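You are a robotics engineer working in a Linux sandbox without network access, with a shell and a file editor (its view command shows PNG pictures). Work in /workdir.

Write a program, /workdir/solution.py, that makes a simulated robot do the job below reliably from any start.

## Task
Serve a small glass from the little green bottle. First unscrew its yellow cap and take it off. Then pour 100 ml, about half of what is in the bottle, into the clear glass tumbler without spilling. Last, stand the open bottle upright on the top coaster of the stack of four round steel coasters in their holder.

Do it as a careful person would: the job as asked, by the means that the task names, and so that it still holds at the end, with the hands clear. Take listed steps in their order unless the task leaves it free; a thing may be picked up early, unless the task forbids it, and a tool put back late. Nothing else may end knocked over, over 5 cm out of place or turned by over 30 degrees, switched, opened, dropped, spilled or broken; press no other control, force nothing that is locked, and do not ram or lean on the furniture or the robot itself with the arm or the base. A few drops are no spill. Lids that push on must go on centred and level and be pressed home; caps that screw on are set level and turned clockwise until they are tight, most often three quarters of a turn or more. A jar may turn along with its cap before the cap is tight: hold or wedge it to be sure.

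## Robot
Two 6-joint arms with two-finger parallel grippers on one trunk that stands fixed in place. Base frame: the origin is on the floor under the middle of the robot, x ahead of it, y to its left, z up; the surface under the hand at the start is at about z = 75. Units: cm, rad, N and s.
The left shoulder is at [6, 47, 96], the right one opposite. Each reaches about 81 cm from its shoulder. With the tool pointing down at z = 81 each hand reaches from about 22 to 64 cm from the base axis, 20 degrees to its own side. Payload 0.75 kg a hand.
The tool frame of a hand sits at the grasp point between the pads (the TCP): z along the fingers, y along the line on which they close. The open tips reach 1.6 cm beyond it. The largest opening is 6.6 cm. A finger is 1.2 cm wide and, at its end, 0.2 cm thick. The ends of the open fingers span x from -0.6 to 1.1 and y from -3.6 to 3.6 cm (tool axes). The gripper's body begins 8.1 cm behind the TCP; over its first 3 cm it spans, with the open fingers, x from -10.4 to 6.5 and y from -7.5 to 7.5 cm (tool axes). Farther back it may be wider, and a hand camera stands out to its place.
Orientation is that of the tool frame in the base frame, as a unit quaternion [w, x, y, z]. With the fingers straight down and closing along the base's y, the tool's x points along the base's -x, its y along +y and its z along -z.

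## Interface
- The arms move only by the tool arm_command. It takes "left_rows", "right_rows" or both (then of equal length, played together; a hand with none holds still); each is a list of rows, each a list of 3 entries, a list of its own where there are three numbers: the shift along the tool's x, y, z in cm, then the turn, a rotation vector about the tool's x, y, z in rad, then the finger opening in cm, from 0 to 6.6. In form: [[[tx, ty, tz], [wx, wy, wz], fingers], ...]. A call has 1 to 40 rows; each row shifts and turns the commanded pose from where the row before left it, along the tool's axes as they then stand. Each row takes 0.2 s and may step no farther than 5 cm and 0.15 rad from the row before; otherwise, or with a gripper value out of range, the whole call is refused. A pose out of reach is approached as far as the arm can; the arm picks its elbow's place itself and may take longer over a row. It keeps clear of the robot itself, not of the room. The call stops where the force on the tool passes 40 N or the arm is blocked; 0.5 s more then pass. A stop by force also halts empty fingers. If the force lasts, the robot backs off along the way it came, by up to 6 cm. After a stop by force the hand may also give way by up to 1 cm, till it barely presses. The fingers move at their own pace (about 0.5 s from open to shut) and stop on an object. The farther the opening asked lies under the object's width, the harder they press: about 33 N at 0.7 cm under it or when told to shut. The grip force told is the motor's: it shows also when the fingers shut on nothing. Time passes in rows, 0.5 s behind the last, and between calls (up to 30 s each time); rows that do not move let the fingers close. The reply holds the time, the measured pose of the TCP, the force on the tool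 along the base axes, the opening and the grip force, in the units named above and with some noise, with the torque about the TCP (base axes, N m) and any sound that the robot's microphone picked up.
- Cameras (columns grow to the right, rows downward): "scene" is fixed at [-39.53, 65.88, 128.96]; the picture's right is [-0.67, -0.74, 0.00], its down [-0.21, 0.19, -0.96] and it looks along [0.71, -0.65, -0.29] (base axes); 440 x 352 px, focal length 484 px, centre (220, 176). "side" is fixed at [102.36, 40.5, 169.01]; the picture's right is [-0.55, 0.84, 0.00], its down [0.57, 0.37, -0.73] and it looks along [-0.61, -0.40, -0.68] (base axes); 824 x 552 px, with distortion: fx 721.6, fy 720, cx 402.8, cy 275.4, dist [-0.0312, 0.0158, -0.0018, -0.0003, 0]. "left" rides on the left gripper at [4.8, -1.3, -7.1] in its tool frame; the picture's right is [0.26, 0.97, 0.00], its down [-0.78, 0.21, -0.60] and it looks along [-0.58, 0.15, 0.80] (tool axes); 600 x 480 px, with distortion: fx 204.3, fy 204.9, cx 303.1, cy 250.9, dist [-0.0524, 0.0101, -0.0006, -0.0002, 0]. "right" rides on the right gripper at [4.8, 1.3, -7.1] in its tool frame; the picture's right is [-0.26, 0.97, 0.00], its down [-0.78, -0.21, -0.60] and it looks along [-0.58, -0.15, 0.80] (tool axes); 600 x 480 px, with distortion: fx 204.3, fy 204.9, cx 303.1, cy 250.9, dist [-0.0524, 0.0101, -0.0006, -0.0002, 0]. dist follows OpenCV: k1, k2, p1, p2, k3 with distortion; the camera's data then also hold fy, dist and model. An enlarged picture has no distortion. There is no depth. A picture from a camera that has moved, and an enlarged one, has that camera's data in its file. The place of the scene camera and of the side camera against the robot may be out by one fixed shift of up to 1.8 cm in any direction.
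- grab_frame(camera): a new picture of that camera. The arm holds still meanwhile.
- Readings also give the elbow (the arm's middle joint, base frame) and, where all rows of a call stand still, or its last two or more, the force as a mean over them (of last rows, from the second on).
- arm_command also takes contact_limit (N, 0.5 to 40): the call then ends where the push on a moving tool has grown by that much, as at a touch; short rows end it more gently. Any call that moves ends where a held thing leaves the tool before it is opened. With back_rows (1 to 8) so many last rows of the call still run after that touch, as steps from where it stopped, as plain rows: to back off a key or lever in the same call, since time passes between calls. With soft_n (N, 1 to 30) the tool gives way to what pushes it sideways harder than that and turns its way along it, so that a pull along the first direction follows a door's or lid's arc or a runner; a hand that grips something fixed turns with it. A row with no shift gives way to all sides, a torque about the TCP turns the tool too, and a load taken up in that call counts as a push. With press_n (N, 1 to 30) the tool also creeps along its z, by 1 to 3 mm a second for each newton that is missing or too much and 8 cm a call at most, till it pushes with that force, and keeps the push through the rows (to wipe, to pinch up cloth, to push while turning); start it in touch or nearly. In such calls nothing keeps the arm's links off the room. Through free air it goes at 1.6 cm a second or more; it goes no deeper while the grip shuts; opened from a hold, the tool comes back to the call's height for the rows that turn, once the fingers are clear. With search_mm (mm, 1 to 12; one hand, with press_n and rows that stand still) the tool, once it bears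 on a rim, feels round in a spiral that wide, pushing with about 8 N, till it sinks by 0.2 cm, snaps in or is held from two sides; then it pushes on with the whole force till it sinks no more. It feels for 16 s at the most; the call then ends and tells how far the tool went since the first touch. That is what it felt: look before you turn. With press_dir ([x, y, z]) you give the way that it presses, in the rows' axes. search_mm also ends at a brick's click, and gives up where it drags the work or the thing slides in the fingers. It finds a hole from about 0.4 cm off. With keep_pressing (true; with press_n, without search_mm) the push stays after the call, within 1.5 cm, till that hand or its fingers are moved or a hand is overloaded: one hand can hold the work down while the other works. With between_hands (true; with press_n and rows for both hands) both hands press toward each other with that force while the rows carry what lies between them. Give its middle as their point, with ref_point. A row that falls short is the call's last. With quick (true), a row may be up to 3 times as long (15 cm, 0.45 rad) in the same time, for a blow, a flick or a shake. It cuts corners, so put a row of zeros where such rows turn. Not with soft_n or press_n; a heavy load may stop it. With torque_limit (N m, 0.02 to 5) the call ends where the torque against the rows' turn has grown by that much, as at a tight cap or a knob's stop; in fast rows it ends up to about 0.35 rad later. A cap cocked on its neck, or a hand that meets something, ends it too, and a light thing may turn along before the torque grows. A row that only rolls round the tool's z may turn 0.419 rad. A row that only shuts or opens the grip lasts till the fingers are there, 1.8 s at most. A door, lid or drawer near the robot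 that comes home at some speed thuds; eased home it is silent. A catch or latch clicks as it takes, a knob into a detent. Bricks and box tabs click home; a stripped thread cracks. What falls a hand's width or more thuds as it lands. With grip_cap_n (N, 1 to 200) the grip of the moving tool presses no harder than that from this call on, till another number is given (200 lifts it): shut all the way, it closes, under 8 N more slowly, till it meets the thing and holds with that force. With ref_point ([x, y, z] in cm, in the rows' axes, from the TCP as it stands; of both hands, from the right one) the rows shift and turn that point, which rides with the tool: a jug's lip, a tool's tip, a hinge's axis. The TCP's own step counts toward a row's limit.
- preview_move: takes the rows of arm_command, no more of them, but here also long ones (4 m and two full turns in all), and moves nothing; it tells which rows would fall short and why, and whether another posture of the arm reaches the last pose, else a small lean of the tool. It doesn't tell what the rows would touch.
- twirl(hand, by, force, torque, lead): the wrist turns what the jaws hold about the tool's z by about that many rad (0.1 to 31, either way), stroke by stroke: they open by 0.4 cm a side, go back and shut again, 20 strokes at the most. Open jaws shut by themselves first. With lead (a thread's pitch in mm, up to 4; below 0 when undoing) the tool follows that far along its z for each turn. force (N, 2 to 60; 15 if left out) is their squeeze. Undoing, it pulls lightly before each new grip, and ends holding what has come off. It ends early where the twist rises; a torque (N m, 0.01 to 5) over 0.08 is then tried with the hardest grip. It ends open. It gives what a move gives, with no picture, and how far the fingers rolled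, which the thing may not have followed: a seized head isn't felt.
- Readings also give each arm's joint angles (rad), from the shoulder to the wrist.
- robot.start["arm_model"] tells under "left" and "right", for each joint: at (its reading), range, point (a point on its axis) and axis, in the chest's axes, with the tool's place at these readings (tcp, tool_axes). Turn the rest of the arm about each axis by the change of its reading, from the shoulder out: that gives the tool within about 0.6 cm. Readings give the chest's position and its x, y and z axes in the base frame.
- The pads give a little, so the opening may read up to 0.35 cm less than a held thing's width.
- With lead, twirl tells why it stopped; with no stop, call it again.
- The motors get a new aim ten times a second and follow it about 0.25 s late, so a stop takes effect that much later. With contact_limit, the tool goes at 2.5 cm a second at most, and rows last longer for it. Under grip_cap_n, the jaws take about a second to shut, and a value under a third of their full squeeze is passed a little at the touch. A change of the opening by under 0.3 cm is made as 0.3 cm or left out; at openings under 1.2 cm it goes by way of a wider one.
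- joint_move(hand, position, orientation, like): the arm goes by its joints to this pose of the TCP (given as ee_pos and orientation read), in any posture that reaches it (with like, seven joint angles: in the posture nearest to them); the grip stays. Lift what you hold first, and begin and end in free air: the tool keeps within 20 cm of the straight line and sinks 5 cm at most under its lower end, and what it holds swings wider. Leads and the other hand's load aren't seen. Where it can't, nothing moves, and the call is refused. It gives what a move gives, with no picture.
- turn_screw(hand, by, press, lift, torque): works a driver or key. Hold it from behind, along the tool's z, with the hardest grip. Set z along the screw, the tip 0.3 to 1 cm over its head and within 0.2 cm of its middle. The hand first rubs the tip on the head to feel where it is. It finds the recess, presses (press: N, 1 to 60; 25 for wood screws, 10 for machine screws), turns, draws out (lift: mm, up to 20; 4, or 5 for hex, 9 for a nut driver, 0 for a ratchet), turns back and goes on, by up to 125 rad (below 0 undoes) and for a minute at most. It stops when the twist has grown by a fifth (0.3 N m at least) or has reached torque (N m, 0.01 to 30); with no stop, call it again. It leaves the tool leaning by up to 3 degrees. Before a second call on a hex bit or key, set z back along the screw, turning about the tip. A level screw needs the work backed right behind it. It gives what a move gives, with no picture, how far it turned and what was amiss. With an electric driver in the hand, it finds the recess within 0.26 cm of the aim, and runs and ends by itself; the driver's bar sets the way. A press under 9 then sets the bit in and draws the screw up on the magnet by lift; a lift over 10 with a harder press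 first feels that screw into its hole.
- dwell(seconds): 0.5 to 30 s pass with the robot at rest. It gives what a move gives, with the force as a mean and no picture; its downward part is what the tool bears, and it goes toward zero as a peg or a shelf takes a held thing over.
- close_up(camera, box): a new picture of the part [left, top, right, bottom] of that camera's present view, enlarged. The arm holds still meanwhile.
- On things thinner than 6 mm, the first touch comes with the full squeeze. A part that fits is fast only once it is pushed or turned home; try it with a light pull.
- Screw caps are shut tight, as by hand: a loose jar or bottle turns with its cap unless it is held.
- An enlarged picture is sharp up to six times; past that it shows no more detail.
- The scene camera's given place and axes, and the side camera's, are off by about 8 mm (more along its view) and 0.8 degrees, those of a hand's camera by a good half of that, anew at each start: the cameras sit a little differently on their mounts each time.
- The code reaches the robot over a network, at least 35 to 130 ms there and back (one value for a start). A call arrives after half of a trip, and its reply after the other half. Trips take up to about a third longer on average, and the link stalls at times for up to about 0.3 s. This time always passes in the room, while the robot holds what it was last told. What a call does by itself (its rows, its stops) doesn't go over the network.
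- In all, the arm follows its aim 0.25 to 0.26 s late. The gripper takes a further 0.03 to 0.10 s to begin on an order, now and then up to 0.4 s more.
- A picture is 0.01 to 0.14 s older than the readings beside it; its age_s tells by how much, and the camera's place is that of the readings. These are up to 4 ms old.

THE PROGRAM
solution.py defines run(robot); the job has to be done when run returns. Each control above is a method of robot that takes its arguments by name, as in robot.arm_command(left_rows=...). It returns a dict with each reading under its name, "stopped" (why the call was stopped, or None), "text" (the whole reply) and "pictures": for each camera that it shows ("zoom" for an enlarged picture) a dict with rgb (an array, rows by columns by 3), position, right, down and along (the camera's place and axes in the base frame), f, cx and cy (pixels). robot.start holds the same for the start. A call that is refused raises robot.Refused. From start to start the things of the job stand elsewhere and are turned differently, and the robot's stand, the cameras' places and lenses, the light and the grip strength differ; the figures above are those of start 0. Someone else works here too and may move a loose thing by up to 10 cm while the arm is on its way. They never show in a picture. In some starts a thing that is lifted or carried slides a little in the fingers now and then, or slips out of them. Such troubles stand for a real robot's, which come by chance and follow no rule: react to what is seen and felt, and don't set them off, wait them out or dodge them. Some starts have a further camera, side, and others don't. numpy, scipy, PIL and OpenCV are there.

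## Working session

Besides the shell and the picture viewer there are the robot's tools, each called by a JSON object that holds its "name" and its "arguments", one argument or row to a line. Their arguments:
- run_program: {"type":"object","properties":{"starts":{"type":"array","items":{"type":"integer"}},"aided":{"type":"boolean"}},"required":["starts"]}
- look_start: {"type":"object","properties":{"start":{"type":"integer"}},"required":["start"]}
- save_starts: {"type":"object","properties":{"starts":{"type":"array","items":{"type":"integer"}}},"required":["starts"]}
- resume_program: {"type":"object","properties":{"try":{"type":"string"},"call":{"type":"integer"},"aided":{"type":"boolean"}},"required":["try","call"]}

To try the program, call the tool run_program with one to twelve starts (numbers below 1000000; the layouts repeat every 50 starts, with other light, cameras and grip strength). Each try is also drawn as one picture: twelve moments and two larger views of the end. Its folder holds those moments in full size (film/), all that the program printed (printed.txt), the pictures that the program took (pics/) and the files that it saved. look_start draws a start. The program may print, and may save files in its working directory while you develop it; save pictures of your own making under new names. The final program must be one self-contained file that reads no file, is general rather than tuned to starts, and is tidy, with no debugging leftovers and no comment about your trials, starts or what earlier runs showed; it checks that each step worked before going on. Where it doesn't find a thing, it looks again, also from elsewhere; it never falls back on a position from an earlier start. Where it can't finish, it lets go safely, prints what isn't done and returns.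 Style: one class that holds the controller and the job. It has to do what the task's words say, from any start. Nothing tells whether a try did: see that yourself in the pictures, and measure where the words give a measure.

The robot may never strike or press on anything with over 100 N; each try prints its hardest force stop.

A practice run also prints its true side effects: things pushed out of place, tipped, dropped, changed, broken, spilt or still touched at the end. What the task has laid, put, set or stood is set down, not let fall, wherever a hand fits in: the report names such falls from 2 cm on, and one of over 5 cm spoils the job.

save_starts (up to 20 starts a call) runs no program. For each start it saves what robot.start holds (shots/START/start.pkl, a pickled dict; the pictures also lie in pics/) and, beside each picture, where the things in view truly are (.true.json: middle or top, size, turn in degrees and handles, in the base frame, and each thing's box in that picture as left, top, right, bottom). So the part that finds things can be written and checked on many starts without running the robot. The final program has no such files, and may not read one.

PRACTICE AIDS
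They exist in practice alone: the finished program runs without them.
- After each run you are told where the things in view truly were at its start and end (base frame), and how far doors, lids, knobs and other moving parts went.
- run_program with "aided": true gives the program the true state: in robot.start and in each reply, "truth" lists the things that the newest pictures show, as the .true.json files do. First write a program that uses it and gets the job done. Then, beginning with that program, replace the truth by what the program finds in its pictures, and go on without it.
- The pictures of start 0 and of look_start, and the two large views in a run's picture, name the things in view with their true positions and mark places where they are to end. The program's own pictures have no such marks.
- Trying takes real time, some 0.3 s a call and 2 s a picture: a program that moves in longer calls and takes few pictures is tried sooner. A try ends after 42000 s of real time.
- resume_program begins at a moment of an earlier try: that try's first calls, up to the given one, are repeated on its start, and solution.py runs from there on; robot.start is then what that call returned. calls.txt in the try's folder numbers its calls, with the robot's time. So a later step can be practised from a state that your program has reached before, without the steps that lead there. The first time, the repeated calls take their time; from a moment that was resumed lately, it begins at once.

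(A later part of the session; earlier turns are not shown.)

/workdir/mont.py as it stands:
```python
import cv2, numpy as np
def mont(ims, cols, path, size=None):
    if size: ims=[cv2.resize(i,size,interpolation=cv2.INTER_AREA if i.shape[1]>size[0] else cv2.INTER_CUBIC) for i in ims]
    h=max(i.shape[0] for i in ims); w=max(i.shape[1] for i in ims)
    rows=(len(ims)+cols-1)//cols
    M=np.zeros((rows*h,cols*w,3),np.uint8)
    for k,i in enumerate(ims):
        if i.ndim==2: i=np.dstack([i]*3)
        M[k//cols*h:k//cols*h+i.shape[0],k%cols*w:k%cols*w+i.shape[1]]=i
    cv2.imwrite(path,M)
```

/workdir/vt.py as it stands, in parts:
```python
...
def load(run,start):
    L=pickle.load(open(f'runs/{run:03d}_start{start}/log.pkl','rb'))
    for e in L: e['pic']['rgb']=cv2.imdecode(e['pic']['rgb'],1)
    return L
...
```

```bash
cd /workdir && for s in 9 1 16 15 19; do echo == $s; grep -E "WATCH|cmp|refit|see . tumbler|CARRY|lower|STOP" runs/022_start$s/notes.txt | cut -c1-200; done; cat pics.py; nproc
```

```text
== 9
[3.0 w15 p7]  see l tumbler q0.47 e[ 0.9   1.31 -0.86] a0.5
[15.4 w50 p12]  see r tumbler q0.51 e[-0.85  1.89  0.36] a5.4 0.49
[26.1 w73 p14]  see r tumbler q0.47 e[-0.82  2.52 -0.17] a5.2
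[50.7 w124 p20] CARRY  R [43.34 -0.94 84.26] [ 0.86  1.66 -0.01 -0.56 -0.07] helper [ 28.02  18.93 108.1 ] B[44.2, -3.0, 84.2] tilt 2
[57.1 w139 p20]  lower right [43.34 -0.94 84.26] [43.47 -0.72 82.48] [7.8, 11.6, 6.6]
[57.9 w149 p25]  see l tumbler q0.47 e[ 0.86  1.   -1.03] a1.0
[67.3 w181 p30]  see l tumbler q0.57 e[ 0.23  0.17 -0.02] a2.3 0.52 0.50
[85.9 w227 p34] CARRY  R [38.65  6.74 82.23] [ 0.98  1.47 -0.01 -0.48 -0.09] helper [ 45.12  25.94 109.18] B[39.7, 5.1, 84.8] tilt 1
[92.2 w241 p34]  lower right [38.65  6.74 82.23] [38.87  6.94 79.87] [2.7, 1.8, 6.1]
[145.1 w369 p42] CARRY  R [32.3  -3.43 82.18] [ 0.77  1.99 -0.01 -0.78 -0.08] helper [34.75 11.9  97.81] B[33.5, -5.1, 84.9] tilt 2
[156.9 w394 p42]  lower left [38.62  6.64 78.88] [38.73  6.39 76.63] [6.5, -11.4, 17.2]
[167.3 w413 p43]  see l tumbler q0.55 e[-0.34 -0.05 -0.01] a2.3
[167.3 w413 p43] WATCH  R [32.38 -3.53 82.68] [ 0.76  1.99 -0.01 -0.79 -0.08] helper [54.56 17.45 96.81] B[33.6, -5.2, 85.3] tilt 3
[177.9 w439 p47] CARRY  R [48.4   7.56 86.04] [ 1.06  1.11 -1.05 -0.32  0.83] helper [54.52 17.58 96.42] B[49.4, 6.0, 89.0] tilt 2
[181.4 w449 p49]  refit tumbler q0.51 [-0.    0.02  0.04] 0.2
[181.4 w450 p50]  cmp tumbler q0.58 dplace [-1.12  2.19 -0.68] daxis 1.9 tilt 19.3 mid [-6.69  6.75 13.78] true (array([-6.6,  6.3, 16. ]), 21)
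[185.5 w460 p52]  refit tumbler q0.53 [ 0.01 -0.04  0.01] 0.0
[185.5 w462 p53]  cmp tumbler q0.59 dplace [ 0.02 -0.23 -0.03] daxis 1.7 tilt 32.5 mid [-7.26  7.98 13.72] true (array([-6.6,  7.3, 15.8]), 34)
[188.0 w470 p55]  refit tumbler q0.51 [ 0.01 -0.19 -0.07] 0.3
[188.0 w471 p56]  cmp tumbler q0.56 dplace [-0.03  0.14  0.05] daxis 3.0 tilt 44.9 mid [-6.41  6.82 12.81] true (array([-5.5,  5.8, 14.5]), 46)
[217.5 w537 p61] CARRY  R [36.11 -0.19 81.14] [ 0.86  1.78  0.   -0.65 -0.1 ] helper [ 27.78  19.38 108.48] B[37.2, -1.8, 83.8] tilt 2
[223.0 w548 p61]  lower right [36.11 -0.19 81.14] [36.25  0.01 79.74] [-0.7, -3.5, 8.6]
[231.9 w670 p63]  see l tumbler q0.42 e[ 0.17  0.63 -0.29] a1.9
[258.3 w780 p70] CARRY  L [36.67 -0.65 83.8 ] [ 0.84  1.77 -0.17 -0.7   0.22] helper [ 27.86 -18.96 108.  ] B[36.5, -0.1, 83.3] tilt 4
[263.6 w791 p70]  lower left [36.67 -0.65 83.8 ] [36.8  -0.83 83.05] [2.2, -0.7, 7.5]
[264.3 w799 p75]  see r tumbler q0.51 e[-0.9   1.92  0.33] a5.5 0.50 0.47
[272.3 w818 p80]  see r tumbler q0.51 e[-1.61  0.82 -0.85] a4.4 0.48
[299.7 w881 p88] CARRY  L [44.73 14.48 85.48] [ 0.66  1.97 -0.61 -0.67  0.28] helper [ 45.17 -26.09 108.63] B[44.2, 15.0, 88.1] tilt 3
[303.6 w890 p89] WATCH  L [44.68 14.49 85.62] [ 0.65  1.97 -0.61 -0.67  0.28] helper [35.59 -0.28 98.66] B[44.2, 15.0, 88.2] tilt 3
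[303.6 w891 p90]  cmp coasters q0.67 dplace [ 2.73 -0.64 -0.42] daxis 3.9 tilt 5.3 mid [-1.6   1.27 10.84] true (array([-1.8,  1. , 13.2]), 3)
[306.2 w896 p91]  cmp coasters q0.60 dplace [-0.12 -0.1  -0.08] daxis 2.6 tilt 2.7 mid [ 0.16 -0.02 10.58] true (array([-0.1, -0.5, 12.8]), 2)
[307.3 w899 p92]  cmp coasters q0.64 dplace [0.04 0.05 0.06] daxis 1.5 tilt 1.4 mid [0.1  0.05 9.84] true (array([-0.1, -0.4, 12.1]), 4)
[311.6 w908 p92]  lower left [46.17 13.17 83.98] [46.32 12.96 82.97] [-0.7, 1.1, 9.5]
[311.6 w909 p93]  cmp coasters q0.54 dplace [ 0.03  0.11 -0.05] daxis 0.1 tilt 1.1 mid [ 0.09 -0.31  8.26] true (array([-0.2, -0.7, 10.5]), 4)
== 1
[3.0 w15 p7]  see l tumbler q0.50 e[-0.05 -0.38  0.16] a1.9 0.47
[15.7 w53 p12]  see r tumbler q0.63 e[0.57 2.35 1.33] a2.3 0.62 0.52
[26.3 w76 p14]  see r tumbler q0.48 e[-0.28  2.45  0.53] a3.2
[44.7 w111 p19] CARRY  R [38.25  6.61 82.81] [ 0.96  1.49  0.01 -0.48 -0.07] helper [ 27.77  19.13 107.95] B[39.1, 5.7, 84.7] tilt 1
[51.0 w126 p19]  lower right [38.25  6.61 82.81] [38.44  6.78 80.53] [-0.9, 0.3, 7.9]
[107.8 w293 p27] CARRY  R [32.34 -3.62 82.83] [ 0.75  2.    0.   -0.76 -0.06] helper [34.06 11.87 97.31] B[33.2, -4.6, 84.6] tilt 1
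[119.5 w318 p27]  lower left [38.37  6.45 78.72] [38.5   6.24 76.87] [-12.6, 14.6, 9.3]
[129.4 w335 p28]  see l tumbler q0.55 e[0.59 0.29 0.09] a1.1 0.55
[129.4 w335 p28] WATCH  R [32.33 -3.74 83.23] [ 0.74  2.   -0.   -0.76 -0.06] helper [56.45 15.43 96.43] B[33.2, -4.7, 85.0] tilt 2
[136.2 w349 p29] STOP arm_command stopped in row 3 (right hand): the force on the tool passed its limit at 40 N (the readings are from after the stop); the commanded pose is now the measured one ['t: 
[140.9 w361 p31] CARRY  R [52.15  4.52 87.11] [ 1.03  1.1  -1.16 -0.28  0.98] helper [56.42 15.49 96.15] B[53.3, 3.5, 89.2] tilt 1
[144.1 w370 p33]  refit tumbler q0.39 [-0.1   0.31  0.12] 0.1
[144.1 w371 p34]  cmp tumbler q0.67 dplace [-1.65  1.53  0.3 ] daxis 1.1 tilt 17.0 mid [-5.72  8.29 13.09] true (array([-5.4,  8.3, 15.4]), 18)
[147.0 w379 p36]  refit tumbler q0.48 [ 0.1  -0.14 -0.06] 0.4
[147.0 w380 p37]  cmp tumbler q0.59 dplace [-0.01 -0.17 -0.02] daxis 0.8 tilt 34.5 mid [-6.59  8.27 13.02] true (array([-5.8,  7.7, 15. ]), 35)
[149.9 w387 p39]  refit tumbler q0.44 [ 0.02 -0.4  -0.1 ] 0.7
[149.9 w389 p40]  cmp tumbler q0.63 dplace [ 0.04 -0.11 -0.1 ] daxis 0.3 tilt 44.4 mid [-6.3   7.79 13.  ] true (array([-5.2,  6.9, 14.6]), 45)
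[174.5 w438 p43] CARRY  R [36.51 -1.19 83.09] [ 0.8   1.82  0.01 -0.64 -0.06] helper [ 27.6   19.35 108.61] B[37.3, -2.3, 84.5] tilt 4
[180.8 w450 p43]  lower right [36.51 -1.19 83.09] [36.61 -0.87 80.96] [1.0, 3.7, 10.3]
[189.6 w475 p45]  see l tumbler q0.47 e[-0.23  0.23  0.24] a2.4
[216.4 w539 p54] CARRY  L [44.51 19.66 86.9 ] [ 0.58  2.11 -0.57 -0.77  0.23] helper [ 27.66 -19.74 108.44] B[44.4, 19.6, 88.7] tilt 1
[220.2 w546 p55] WATCH  L [44.47 19.74 87.03] [ 0.57  2.11 -0.58 -0.77  0.23] helper [36.58  4.62 97.85] B[44.3, 19.6, 88.8] tilt 1
[220.2 w547 p56]  cmp coasters q0.70 dplace [ 1.11 -0.21  0.28] daxis 0.4 tilt 1.4 mid [-1.67  0.55 11.55] true (array([-1.7,  0.6, 13.8]), 1)
[222.7 w552 p57]  cmp coasters q0.68 dplace [-0.01 -0.09  0.03] daxis 0.1 tilt 0.1 mid [ 0.03  0.05 10.35] true (array([ 0.1,  0.1, 12.6]), 1)
[223.9 w556 p58]  cmp coasters q0.66 dplace [ 0.02  0.01 -0.02] daxis 0.1 tilt 0.2 mid [-0.02 -0.02  9.85] true (array([ 0.1,  0. , 12.1]), 1)
[228.2 w565 p58]  lower left [46.16 19.14 84.63] [46.42 18.96 83.65] [-0.3, -1.3, 8.0]
[228.2 w566 p59]  cmp coasters q0.66 dplace [-0.02 -0.07 -0.03] daxis 2.3 tilt 2.1 mid [ 0.28 -0.09  8.19] true (array([ 0.3, -0.1, 10.4]), 1)
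== 16
[3.5 w13 p7]  see l tumbler q0.59 e[-0.5   0.45 -0.01] a3.0 0.59 0.58 0.54
[15.9 w40 p12]  see r tumbler q0.53 e[ 0.61 -0.42  0.34] a1.1 0.52 0.51 0.50
[34.1 w72 p19]  see l tumbler q0.45 e[0.69 1.3  0.67] a2.8
[53.9 w107 p24] CARRY  L [35.78 -4.45 82.63] [ 0.91  1.64  0.01 -0.59 -0.03] helper [ 27.92 -19.13 108.04] B[34.6, -5.0, 84.6] tilt 1
[60.2 w122 p24]  lower left [35.78 -4.45 82.63] [35.94 -4.63 80.44] [3.3, -5.0, 10.7]
[115.2 w269 p32] CARRY  L [31.09  7.02 82.79] [ 0.7   2.13  0.01 -0.84 -0.04] helper [ 30.1  -11.66  97.47] B[29.8, 6.7, 84.4] tilt 1
[133.6 w307 p32]  lower right [35.46 -4.33 78.46] [35.66 -4.13 76.62] [2.0, 4.6, 16.4]
[145.3 w329 p33]  see r tumbler q0.42 e[ 0.5   0.25 -0.25] a2.7
[145.3 w329 p33] WATCH  L [31.16  7.17 83.32] [ 0.69  2.14  0.01 -0.84 -0.04] helper [ 47.74 -14.98  96.58] B[29.9, 6.8, 84.9] tilt 0
[155.2 w352 p37] CARRY  L [39.61 -5.82 86.98] [ 0.86  1.48  0.65 -0.41 -0.55] helper [ 47.77 -15.1   96.28] B[38.8, -5.8, 88.4] tilt 2
[157.4 w359 p39]  refit tumbler q0.44 [ 0.04 -0.03  0.08] 0.6
[157.4 w360 p40]  cmp tumbler q0.62 dplace [ 0.74 -0.62  1.03] daxis 2.5 tilt 14.2 mid [-9.18 -7.9  12.57] true (array([-8.4, -8. , 15.1]), 14)
[161.4 w370 p42]  refit tumbler q0.44 [ 0.03 -0.01  0.02] 0.2
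[161.4 w371 p43]  cmp tumbler q0.67 dplace [0.09 0.24 0.05] daxis 4.3 tilt 31.7 mid [-7.72 -7.75 13.27] true (array([-6.5, -7.4, 15.5]), 32)
[164.2 w378 p45]  refit tumbler q0.45 [-0.03  0.01 -0.03] 0.7
[164.2 w379 p46]  cmp tumbler q0.60 dplace [ 0.15 -0.09 -0.08] daxis 4.9 tilt 44.2 mid [-6.95 -6.91 12.96] true (array([-5.5, -6.4, 14.7]), 45)
[189.2 w429 p53] CARRY  L [45.19 19.36 87.01] [ 0.58  2.08 -0.59 -0.74  0.22] helper [ 47.84 -15.15  95.9 ] B[44.0, 18.1, 88.6] tilt 1
[192.9 w437 p54] WATCH  L [45.33 19.31 87.04] [ 0.58  2.08 -0.59 -0.74  0.22] helper [38.15  3.59 99.4 ] B[44.1, 18.1, 88.6] tilt 1
[192.9 w439 p55]  cmp coasters q0.58 dplace [ 1.28  1.7  -0.63] daxis 2.3 tilt 2.4 mid [-2.11 -1.65 12.47] true (array([-1.9, -0.9, 13.6]), 1)
[194.8 w443 p56]  cmp coasters q0.55 dplace [0.06 0.12 0.18] daxis 2.7 tilt 3.3 mid [-0.11 -0.07 10.14] true (array([ 0.1,  0.7, 11.4]), 1)
[196.0 w447 p57]  cmp coasters q0.57 dplace [-0.02 -0.07  0.11] daxis 1.4 tilt 1.0 mid [0.09 0.04 9.74] true (array([ 0.2,  0.7, 11.1]), 3)
[199.5 w456 p57]  lower left [47.59 21.03 84.12] [47.75 20.9  84.01] [-1.0, 1.6, 14.7]
[199.5 w457 p58]  cmp coasters q0.58 dplace [ 0.02  0.14 -0.05] daxis 1.4 tilt 1.0 mid [ 0.26 -0.26  9.2 ] true (array([ 0.4,  0.5, 10.5]), 3)
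== 15
[3.5 w16 p7]  see l tumbler q0.54 e[1.47 0.78 0.47] a2.7 0.53 0.53 0.52
[16.2 w52 p12]  see r tumbler q0.44 e[-0.4   0.83  0.3 ] a2.0 0.41
[26.5 w78 p14]  see l tumbler q0.44 e[ 0.47  1.15 -0.59] a0.8
[58.5 w155 p21] CARRY  L [43.96  3.36 84.92] [ 0.79  1.7   0.01 -0.47  0.03] helper [ 28.   -18.94 108.14] B[42.5, 4.0, 82.4] tilt 0
[61.1 w161 p21] STOP arm_command stopped in row 1 (left hand): the force on the tool passed its limit at 40 N (the readings are from after the stop); the commanded pose is now the measured one ['t: 61
[61.1 w161 p21]  lower left [43.96  3.36 84.92] [44.02  3.17 84.95] [-1.3, 0.4, -1.1]
[61.9 w172 p26]  see r tumbler q0.44 e[-0.34  0.89  0.24] a1.9 0.42 0.41
[70.7 w203 p31]  see r tumbler q0.51 e[-0.84  0.2   0.12] a1.7 0.42 0.42
[101.0 w284 p45] CARRY  L [37.35 -5.63 82.19] [ 0.94  1.54 -0.01 -0.49 -0.02] helper [ 47.94 -28.86 101.92] B[36.5, -5.6, 84.5] tilt 1
[107.0 w298 p45]  lower left [37.35 -5.63 82.19] [37.56 -5.86 80.14] [6.5, -8.4, 5.2]
[162.4 w427 p53] CARRY  L [31.26  4.45 81.85] [ 0.76  2.04 -0.01 -0.79 -0.03] helper [ 31.66 -12.29  97.36] B[30.4, 4.5, 84.3] tilt 2
[177.2 w459 p53]  lower right [37.44 -5.5  78.77] [37.65 -5.25 76.91] [-7.0, -9.5, 14.2]
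[187.0 w481 p54]  see r tumbler q0.51 e[-0.71  0.27 -0.25] a1.5
[187.0 w481 p54] WATCH  L [31.21  4.48 82.33] [ 0.74  2.04 -0.01 -0.8  -0.03] helper [ 55.34 -17.84  96.33] B[30.3, 4.5, 84.7] tilt 2
[195.8 w506 p57] CARRY  L [49.56 -8.76 86.13] [ 1.11  1.01  1.16 -0.3  -1.04] helper [ 55.3  -17.83  96.  ] B[48.6, -8.7, 88.4] tilt 0
[199.2 w516 p59]  refit tumbler q0.50 [-0.1   0.05  0.11] 0.2
[199.2 w518 p60]  cmp tumbler q0.54 dplace [ 1.62 -0.61  0.19] daxis 0.5 tilt 19.4 mid [-9.29 -8.51 13.36] true (array([-9.2, -8. , 15.8]), 20)
[203.3 w528 p62]  refit tumbler q0.49 [ 0.02 -0.   -0.01] 0.1
[203.3 w529 p63]  cmp tumbler q0.56 dplace [-0.04  0.09 -0.18] daxis 2.3 tilt 31.3 mid [-7.03 -8.04 13.49] true (array([-6.4, -7.4, 15.6]), 33)
[205.7 w535 p65]  refit tumbler q0.46 [-0.01 -0.02  0.01] 0.1
[205.7 w536 p66]  cmp tumbler q0.54 dplace [ 0.05 -0.04  0.04] daxis 0.5 tilt 44.5 mid [-6.43 -7.41 12.76] true (array([-5.6, -6.5, 14.5]), 46)
[231.7 w593 p71] CARRY  L [45.76 20.17 85.94] [ 0.62  2.08 -0.56 -0.77  0.24] helper [ 55.29 -17.83  95.63] B[44.5, 19.9, 87.7] tilt 2
[235.6 w601 p72] WATCH  L [45.84 20.11 86.01] [ 0.62  2.08 -0.56 -0.77  0.23] helper [38.59  4.35 99.88] B[44.5, 19.9, 87.8] tilt 2
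[235.6 w602 p73]  cmp coasters q0.55 dplace [ 2.1  -0.1   0.16] daxis 1.1 tilt 1.8 mid [-1.34  0.89 10.65] true (array([-1.5,  0.9, 12.8]), 2)
[237.1 w606 p74]  cmp coasters q0.54 dplace [-0.01 -0.07  0.08] daxis 0.4 tilt 1.1 mid [-0.09  0.   10.52] true (array([-0.2,  0. , 12.7]), 1)
[239.1 w610 p75]  cmp coasters q0.54 dplace [ 0.03  0.15 -0.19] daxis 0.3 tilt 0.4 mid [ 0.07 -0.12  9.92] true (array([ 0. ,  0. , 11.9]), 0)
[243.3 w619 p75]  lower left [47.16 19.18 84.58] [47.47 19.11 83.67] [-1.7, 4.0, 11.1]
[243.3 w620 p76]  cmp coasters q0.50 dplace [0.09 0.03 0.06] daxis 1.3 tilt 0.7 mid [ 0.18 -0.24  8.36] true (array([ 0.1, -0.2, 10.4]), 0)
== 19
[3.4 w13 p7]  see l tumbler q0.57 e[-0.29  0.3  -0.42] a1.2 0.56 0.56 0.55
[15.3 w40 p12]  see r tumbler q0.49 e[-0.98  0.38 -1.87] a4.1 0.48 0.47
[25.9 w61 p14]  see l tumbler q0.49 e[ 0.28  0.55 -0.3 ] a0.9
[89.4 w227 p25] CARRY  L [32.32  3.86 82.4 ] [ 0.75  2.   -0.   -0.77 -0.  ] helper [ 34.55 -14.99  97.48] B[31.1, 3.9, 83.6] tilt 1
[103.4 w261 p25]  lower right [38.31 -6.15 78.72] [38.62 -5.91 76.67] [-10.8, -17.3, 13.8]
[112.9 w282 p26] CARRY  L [36.59  0.95 82.81] [ 0.81  1.81  0.   -0.61 -0.01] helper [ 27.73 -19.38 108.16] B[35.4, 0.9, 83.9] tilt 1
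[117.5 w291 p26]  lower left [36.59  0.95 82.81] [36.74  0.69 81.3 ] [-8.1, 10.3, 11.0]
[127.2 w320 p28]  see r tumbler q0.48 e[1.3  1.25 0.03] a4.1
[144.2 w359 p32]  see l tumbler q0.54 e[0.24 0.49 0.49] a2.0
[144.2 w359 p32] WATCH  R [36.2   0.76 79.33] [ 0.92  1.73  0.03 -0.61 -0.08] helper [55.54 19.27 95.38] B[35.4, 0.9, 82.4] tilt 0
[161.9 w407 p35] CARRY  R [35.23  0.9  84.23] [ 0.79  1.78  0.01 -0.57 -0.04] helper [ 27.77  19.42 108.45] B[34.2, 0.6, 84.2] tilt 3
[167.8 w418 p35]  lower right [35.23  0.9  84.23] [35.27  1.15 82.47] [2.4, 6.7, 5.8]
[168.5 w427 p40]  see l tumbler q0.57 e[-0.28  0.33 -0.31] a1.3 0.57 0.57 0.57
[177.8 w453 p45]  see l tumbler q0.58 e[-0.56 -0.06  0.2 ] a1.2 0.57 0.57
[185.0 w473 p46]  see l tumbler q0.56 e[0.24 0.31 0.71] a1.5
[185.0 w473 p46] WATCH  R [35.26  1.1  82.47] [ 0.84  1.77 -0.01 -0.63 -0.04] helper [53.58 17.92 95.75] B[34.2, 0.9, 82.4] tilt 2
[214.8 w558 p52] CARRY  R [38.55  6.63 83.83] [ 0.94  1.49  0.23 -0.51 -0.25] helper [ 27.97  19.05 108.74] B[37.7, 6.3, 84.2] tilt 1
[219.8 w569 p52]  lower right [38.55  6.63 83.83] [38.51  6.84 82.07] [-4.2, -6.4, 9.0]
[220.6 w578 p57]  see l tumbler q0.57 e[-0.27  0.25 -0.34] a1.3 0.57 0.56 0.56
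[229.9 w604 p62]  see l tumbler q0.57 e[-0.48 -0.04  0.3 ] a1.2 0.57 0.57
[237.0 w620 p63]  see l tumbler q0.58 e[0.19 0.47 0.73] a1.6
[237.0 w620 p63] WATCH  R [38.52  6.94 82.04] [ 1.    1.47  0.23 -0.57 -0.25] helper [53.73 17.99 95.83] B[37.6, 6.6, 82.4] tilt 0
[258.9 w671 p69] CARRY  R [48.97  9.1  85.62] [ 1.11  1.01 -1.22 -0.28  1.01] helper [53.7  17.97 95.34] B[47.7, 9.2, 88.5] tilt 0
[262.8 w680 p71]  refit tumbler q0.53 [ 0.03 -0.04  0.02] 0.8
[262.8 w681 p72]  cmp tumbler q0.59 dplace [ 0.92 -0.06 -0.53] daxis 1.0 tilt 21.0 mid [-9.03  9.17 13.8 ] true (array([-8.8,  8.6, 16.3]), 22)
[266.4 w690 p74]  refit tumbler q0.51 [ 0.04 -0.36 -0.08] 0.5
[266.4 w691 p75]  cmp tumbler q0.66 dplace [ 0.09 -0.57 -0.24] daxis 0.6 tilt 32.7 mid [-7.16  8.45 13.23] true (array([-6.3,  7.3, 15.2]), 33)
[269.7 w698 p77]  refit tumbler q0.48 [-0.03  0.33  0.07] 0.4
[269.7 w699 p78]  cmp tumbler q0.58 dplace [-0.02  0.63  0.35] daxis 1.9 tilt 43.7 mid [-6.35  6.81 12.52] true (array([-5.4,  6. , 14.4]), 45)
[294.6 w769 p81] CARRY  R [46.23  0.88 81.31] [ 0.98  1.47  0.   -0.45 -0.07] helper [ 27.74  19.36 108.42] B[45.4, 0.6, 84.2] tilt 2
[300.6 w778 p81]  lower right [46.23  0.88 81.31] [46.35  1.05 79.61] [2.9, 1.6, 4.9]
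[309.4 w804 p83]  see l tumbler q0.48 e[ 0.15  0.74 -0.24] a0.5
[332.6 w856 p90] CARRY  L [45.53 14.64 85.71] [ 0.66  1.95 -0.6  -0.65  0.31] helper [ 27.72 -19.37 108.1 ] B[44.9, 14.2, 88.5] tilt 1
[336.3 w864 p91] WATCH  L [45.49 14.69 85.73] [ 0.66  1.95 -0.59 -0.65  0.31] helper [37.08 -0.19 98.5 ] B[44.8, 14.3, 88.5] tilt 1
[336.3 w866 p92]  cmp coasters q0.68 dplace [ 1.34  0.31 -0.82] daxis 1.6 tilt 1.4 mid [-1.32  0.19 11.35] true (array([-1.2,  0.3, 13.5]), 1)
[338.7 w871 p93]  cmp coasters q0.66 dplace [ 0.05  0.   -0.09] daxis 0.5 tilt 0.5 mid [-0.12 -0.03 10.58] true (array([ 0.1,  0. , 12.6]), 1)
[339.8 w873 p94]  cmp coasters q0.63 dplace [-0.06 -0.04  0.01] daxis 0.4 tilt 0.4 mid [0.1  0.13 9.82] true (array([ 0.3,  0.1, 11.9]), 1)
[343.9 w881 p94]  lower left [46.89 14.51 83.43] [47.1  14.34 82.65] [0.2, -1.8, 10.9]
[343.9 w882 p95]  cmp coasters q0.59 dplace [-0.04 -0.05  0.12] daxis 0.6 tilt 1.4 mid [ 0.33 -0.07  8.22] true (array([ 0.4, -0.1, 10.4]), 0)
from vt import *
ims=[]
for spec in sys.argv[1].split(';'):
    run,st,idx=spec.split(' ',2); L=load(int(run),int(st))
    for j in eval(idx):
        if j>=len(L): continue
        e=L[j]; im=image(e['pic'])
        if len(sys.argv)>4:
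            for n,f in e.get('fits',[]): draw(e['pic'],SH[n],f,im)
        ims.append(label(im,f"s{st} {j} {e['hand'][0]} {e['tag']} t{e['t']}",float(sys.argv[3]) if len(sys.argv)>3 else 0.66))
mont(ims,int(sys.argv[2]) if len(sys.argv)>2 else 4,'v/h.png')
2
```

```bash
cd /workdir && cat vt.py | head -40; python3 -c "
import pickle,numpy as np
np.set_printoptions(suppress=True,precision=2,linewidth=200)
from vt import *
L=load(22,7)
for i,e in enumerate(L):
    if 24<=i<47: print(i,e['t'],e['tag'],e['hand'],e['truth']['tumbler']['centre'],e['truth']['tumbler'].get('tilt'),e['truth']['smoothie bottle']['centre'],e['pose']['left'][0],e['q']['left'],e['places']['tumbler'])
"; python3 pics.py "22 7 [25,26,27,28,29,30,31,32,33,34,35,36]" 4 0.6
```

```text
import pickle, glob, time, sys, numpy as np, cv2
from mont import mont
for f in sorted(glob.glob('src/[01]*.py')): exec(open(f).read())
np.set_printoptions(suppress=True,linewidth=200,precision=2)
def load(run,start):
    L=pickle.load(open(f'runs/{run:03d}_start{start}/log.pkl','rb'))
    for e in L: e['pic']['rgb']=cv2.imdecode(e['pic']['rgb'],1)
    return L
def starts(run): return sorted(int(d.split('start')[1]) for d in glob.glob(f'runs/{run:03d}_start*') if glob.glob(d+'/log.pkl'))
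def image(pic): return (255*(pic['rgb'][:,:,::-1]/255)**0.75).astype(np.uint8).copy()
def draw(pic,shape,fit,im=None,col=(255,255,0)):
    if im is None: im=image(pic)
    P,N,S=outline(shape,fit.foot,fit.axis,pic['position'])
    for u,v in project(pic,P):
        if 1<=u<im.shape[1]-2 and 1<=v<im.shape[0]-2: cv2.circle(im,(int(round(u)),int(round(v))),1,col,-1)
    return im
def label(im,t,s=0.66,flip=True):
    im=cv2.resize(im[::-1,::-1] if flip else im,None,fx=s,fy=s,interpolation=cv2.INTER_AREA); cv2.putText(im,t,(3,14),0,0.5,(255,255,0),1); return im
TN={'bottle':'smoothie bottle','coasters':'coaster holder','tumbler':'tumbler'}
SH={'bottle':CAPPED,'coasters':COASTERS,'tumbler':TUMBLER}
def true(e,n): t=e['truth'][TN.get(n,n)]; return np.r_[t['centre'][:2],t['foot_top_z'][0]]
24 91.7 grip left [48.6, -2.0, 79.6] 0 [31.3, 8.4, 84.8] [30.83  7.64 82.43] [-1.01  0.69  2.14 -0.   -0.81  0.04] [47.95 -3.1  75.  ]
25 109.1 tumbler right [48.6, -2.0, 79.6] 0 [31.3, 8.6, 84.8] [30.81  7.87 82.52] [-1.01  0.68  2.15 -0.01 -0.82  0.04] [47.95 -3.1  75.  ]
26 111.7 grip left [48.6, -2.0, 79.6] 0 [37.9, 3.3, 82.7] [37.29  2.76 80.29] [-0.89  0.83  1.8   0.36 -0.53 -0.18] [50.83 -3.07 75.  ]
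27 113.6 grip left [48.6, -2.0, 79.6] 0 [38.2, 3.3, 86.1] [37.6   2.65 83.76] [-0.89  0.74  1.81  0.39 -0.48 -0.22] [50.83 -3.07 75.  ]
28 116.7 grip left [48.6, -2.1, 79.6] 0 [41.6, -5.8, 86.9] [40.96 -6.43 84.37] [-0.92  0.94  1.37  0.85 -0.33 -0.66] [50.83 -3.07 75.  ]
29 118.3 grip left [49.0, -2.1, 79.6] 0 [41.7, -5.9, 84.9] [41.13 -6.53 82.47] [-0.92  0.98  1.36  0.77 -0.36 -0.56] [50.83 -3.07 75.  ]
30 120.2 grip left [49.3, -2.2, 79.6] 0 [41.9, -7.4, 84.1] [41.34 -8.01 81.65] [-0.93  1.03  1.28  0.87 -0.32 -0.68] [50.83 -3.07 75.  ]
31 123.3 grip left [49.3, -2.2, 79.6] 0 [41.9, -7.5, 88.3] [41.29 -8.07 85.78] [-0.93  0.94  1.29  1.07 -0.27 -0.89] [50.83 -3.07 75.  ]
32 126.1 grip left [49.3, -2.2, 79.6] 0 [41.8, -11.2, 89.3] [ 41.21 -11.83  86.79] [-0.96  1.02  1.11  1.42 -0.26 -1.24] [50.83 -3.07 75.  ]
33 127.7 grip left [49.3, -2.2, 79.6] 0 [41.8, -11.2, 88.8] [ 41.25 -11.81  86.24] [-0.96  1.03  1.11  1.38 -0.26 -1.2 ] [50.83 -3.07 75.  ]
34 133.0 grip left [49.3, -2.2, 79.6] 0 [42.9, -9.5, 90.7] [ 41.95 -11.    88.4 ] [-0.93  1.03  1.23  0.63 -0.54 -0.73] [50.83 -3.07 75.  ]
35 133.0 refit right [49.3, -2.2, 79.6] 0 [43.0, -9.5, 90.8] [ 41.95 -11.    88.4 ] [-0.93  1.03  1.23  0.63 -0.54 -0.73] [50.83 -3.07 75.  ]
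36 133.0 cmp right [49.3, -2.2, 79.6] 0 [43.0, -9.6, 90.8] [ 41.95 -11.    88.4 ] [-0.93  1.03  1.23  0.63 -0.54 -0.73] [50.83 -3.07 75.  ]
37 135.8 grip left [49.3, -2.2, 79.6] 0 [42.8, -8.3, 90.4] [ 41.32 -10.1   88.34] [-0.92  1.03  1.29  0.57 -0.66 -0.96] [49.07 -3.29 74.55]
38 135.8 refit right [49.3, -2.2, 79.6] 0 [42.8, -8.3, 90.4] [ 41.32 -10.1   88.34] [-0.92  1.03  1.29  0.57 -0.66 -0.96] [49.07 -3.29 74.55]
39 135.8 cmp right [49.3, -2.2, 79.6] 0 [42.8, -8.3, 90.4] [ 41.32 -10.1   88.34] [-0.92  1.03  1.29  0.57 -0.66 -0.96] [49.07 -3.29 74.55]
40 139.2 grip left [49.3, -2.2, 79.6] 0 [43.4, -8.6, 89.4] [ 41.64 -10.32  87.49] [-0.91  1.03  1.25  0.72 -0.55 -1.31] [49.02 -4.17 74.79]
41 139.2 refit right [49.3, -2.2, 79.6] 0 [43.4, -8.6, 89.5] [ 41.64 -10.32  87.49] [-0.91  1.03  1.25  0.72 -0.55 -1.31] [49.02 -4.17 74.79]
42 139.2 cmp right [49.3, -2.2, 79.6] 0 [43.4, -8.6, 89.5] [ 41.64 -10.32  87.49] [-0.91  1.03  1.25  0.72 -0.55 -1.31] [49.02 -4.17 74.79]
43 145.5 gauge right [49.3, -2.2, 79.6] 0 [43.8, -8.0, 89.3] [41.77 -9.94 87.66] [-0.91  1.02  1.27  0.67 -0.58 -1.45] [49.06 -3.74 74.66]
44 155.6 grip left [49.3, -2.2, 79.6] 0 [38.4, -9.6, 86.8] [ 37.78 -10.2   84.3 ] [-0.99  0.98  1.29  0.97 -0.31 -0.78] [49.06 -3.74 74.66]
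45 161.3 grip left [49.3, -2.2, 79.6] 0 [34.8, 3.8, 86.3] [34.42  2.85 84.15] [-1.04  0.69  1.9  -0.24 -0.53  0.18] [49.06 -3.74 74.66]
46 162.9 grip left [49.3, -2.2, 79.6] 0 [34.6, 3.4, 84.7] [34.23  2.5  82.57] [-1.05  0.75  1.89 -0.2  -0.59  0.12] [49.06 -3.74 74.66]
```

View /workdir/v/h.png

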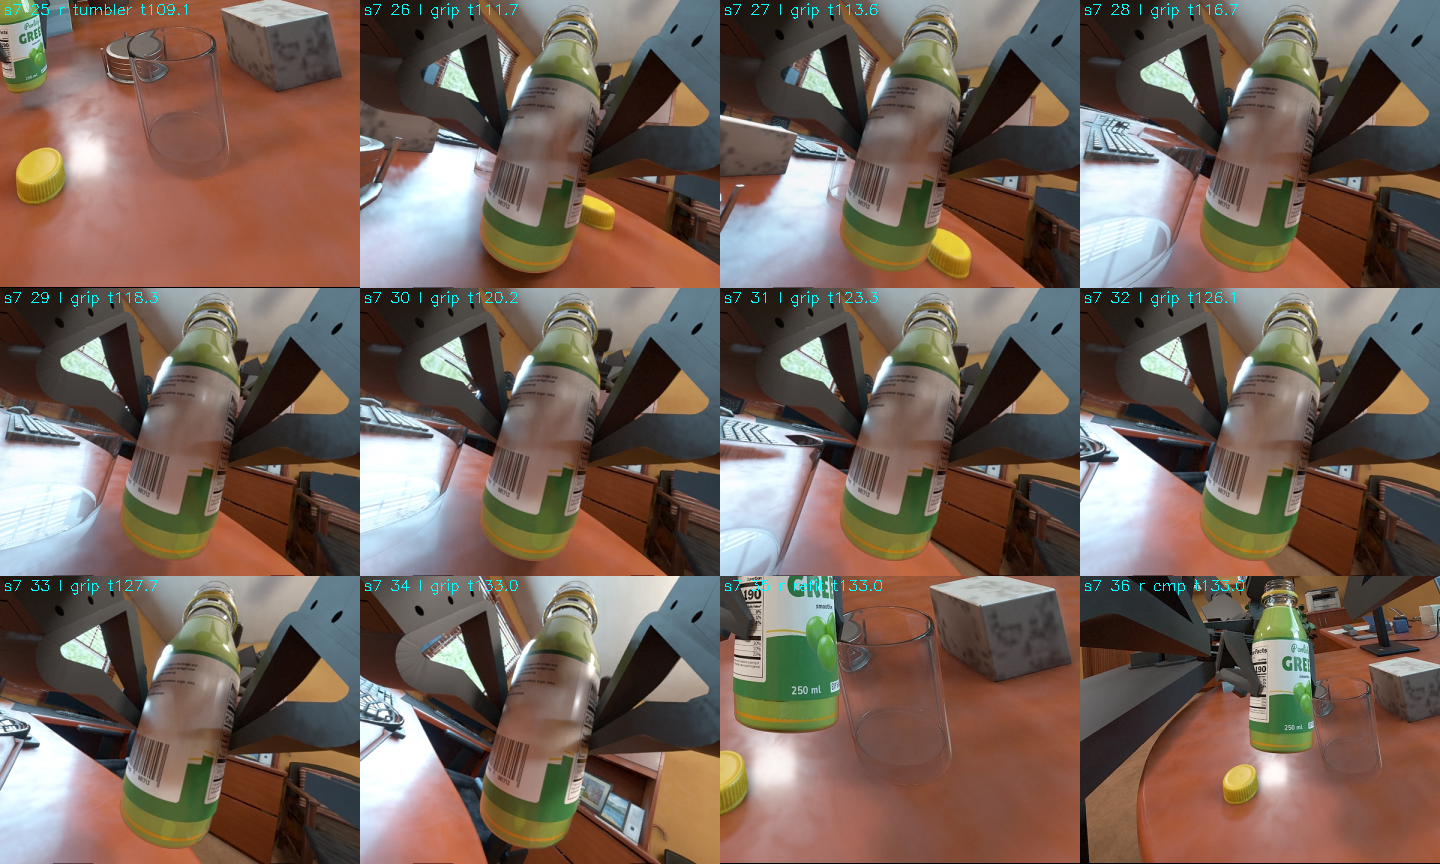

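```bash
cd /workdir && python3 -c "
import pickle,numpy as np
np.set_printoptions(suppress=True,precision=2,linewidth=200)
for s in (7,9,1,16,15,19):
    L=pickle.load(open(f'runs/022_start{s}/log.pkl','rb'))
    print(s,end=': ')
    for i,e in enumerate(L):
        if e['tag']=='grip':
            h=e['hand']; b=e['truth']['smoothie bottle']
            print(f\"{h[0]}{np.hypot(e['pose'][h][0][0]-6,abs(e['pose'][h][0][1]-(47 if h=='left' else -47))):.0f}:{e['pose'][h][0][2]:.1f}/{b['foot_top_z'][0]-75:.1f}\",end=' ')
    print()
"; cat t_r.py
```

```text
7: l63:81.9/1.9 l47:82.4/2.3 l54:80.3/0.1 l54:83.8/3.6 l64:84.4/4.4 l64:82.5/2.5 l65:81.7/1.6 l65:85.8/5.8 l69:86.8/6.9 l69:86.2/6.3 l68:88.4/7.6 l67:88.3/7.7 l67:87.5/6.7 l65:84.3/4.3 l53:84.2/3.7 l53:82.6/2.1 l50:81.6/1.1 l50:85.8/5.2 l53:86.4/5.9 
9: r61:82.5/0.0 r61:84.4/1.8 r59:84.3/1.7 r59:81.5/1.7 r63:82.2/2.3 r63:81.5/1.8 r51:82.2/2.3 r51:81.8/1.9 r64:80.8/1.3 r64:85.5/6.0 r69:86.0/6.4 r69:88.3/7.7 r69:88.2/7.6 r69:87.3/6.9 r65:83.2/3.6 r65:83.9/4.3 r64:81.5/1.8 r56:81.1/1.3 l58:81.3/2.0 l62:83.0/-0.4 l62:83.8/0.7 l57:83.8/0.6 l56:81.2/1.8 l60:82.2/2.1 l60:83.5/3.6 l59:83.7/3.7 l59:85.2/5.3 l51:85.5/5.5 
1: r58:82.4/1.9 r63:82.8/2.2 r63:82.6/2.0 r51:82.8/2.1 r65:82.0/1.6 r65:86.4/6.1 r69:87.1/6.8 r69:88.6/7.3 r68:88.5/7.3 r68:88.3/7.3 r65:82.2/1.7 r55:83.1/1.9 l58:82.4/1.7 l59:83.2/2.5 l59:84.8/4.2 l57:84.8/4.1 l57:86.4/5.7 l47:86.9/6.2 
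16: l52:82.2/1.8 l59:82.6/2.1 l60:82.2/1.6 l47:82.8/1.9 l53:82.8/1.8 l53:85.0/4.0 l62:85.4/4.3 l63:87.0/5.9 l62:88.8/6.9 l63:89.5/7.1 l63:89.1/6.7 l63:85.2/4.2 l54:84.6/3.6 l54:82.8/1.8 l46:82.4/1.4 l46:86.7/5.8 l48:87.0/6.1 
15: l57:82.5/-0.1 l57:83.9/1.4 l58:84.9/0.0 l58:84.9/0.0 l57:81.7/1.7 l61:82.2/2.0 l61:81.4/1.8 l49:81.8/1.8 l65:81.1/1.0 l65:85.1/5.0 l71:86.1/6.0 l71:88.7/7.7 l72:88.7/7.2 l72:88.0/6.5 l65:81.7/1.4 l48:82.4/1.6 l48:85.7/5.0 l48:85.9/5.2 
19: l65:81.4/0.2 l51:82.4/1.1 l55:82.8/1.5 r57:82.4/0.0 r57:84.1/1.5 r56:84.2/1.6 r56:80.9/1.7 r65:82.3/-0.1 r65:83.3/1.1 r63:83.8/1.8 r63:81.2/1.9 r64:81.8/2.4 r64:85.0/5.6 r71:85.6/6.0 r70:88.5/8.1 r71:87.6/7.1 r71:87.2/6.8 r65:81.1/1.4 r63:81.3/1.6 l61:81.3/1.6 l55:81.8/2.1 l55:85.5/5.8 l51:85.7/6.0 
from t_plan import *
class M(Mock):
    def route(s,goal,yaw):
        r=super().route(goal,yaw); print('   ',s.holder[0],s.position(s.holder)[:2],*[f"h{x[0][0][2]-80.5:.1f}>{x[-1][0][:2]}" for x in r],f'yaw{np.degrees(yaw-s.bearing(s.holder,goal)):.0f}'); return r
for st in map(int,sys.argv[1:]):
    c=M(pickle.load(open(f'shots/{st}/start.pkl','rb')),truth(st),np.random.default_rng(st)); print(st,{k:v[:2] for k,v in c.real.items()})
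    c.survey(); c.uncap(); c.put_cap_down(); c.pour(); c.stand_on_coasters()
```

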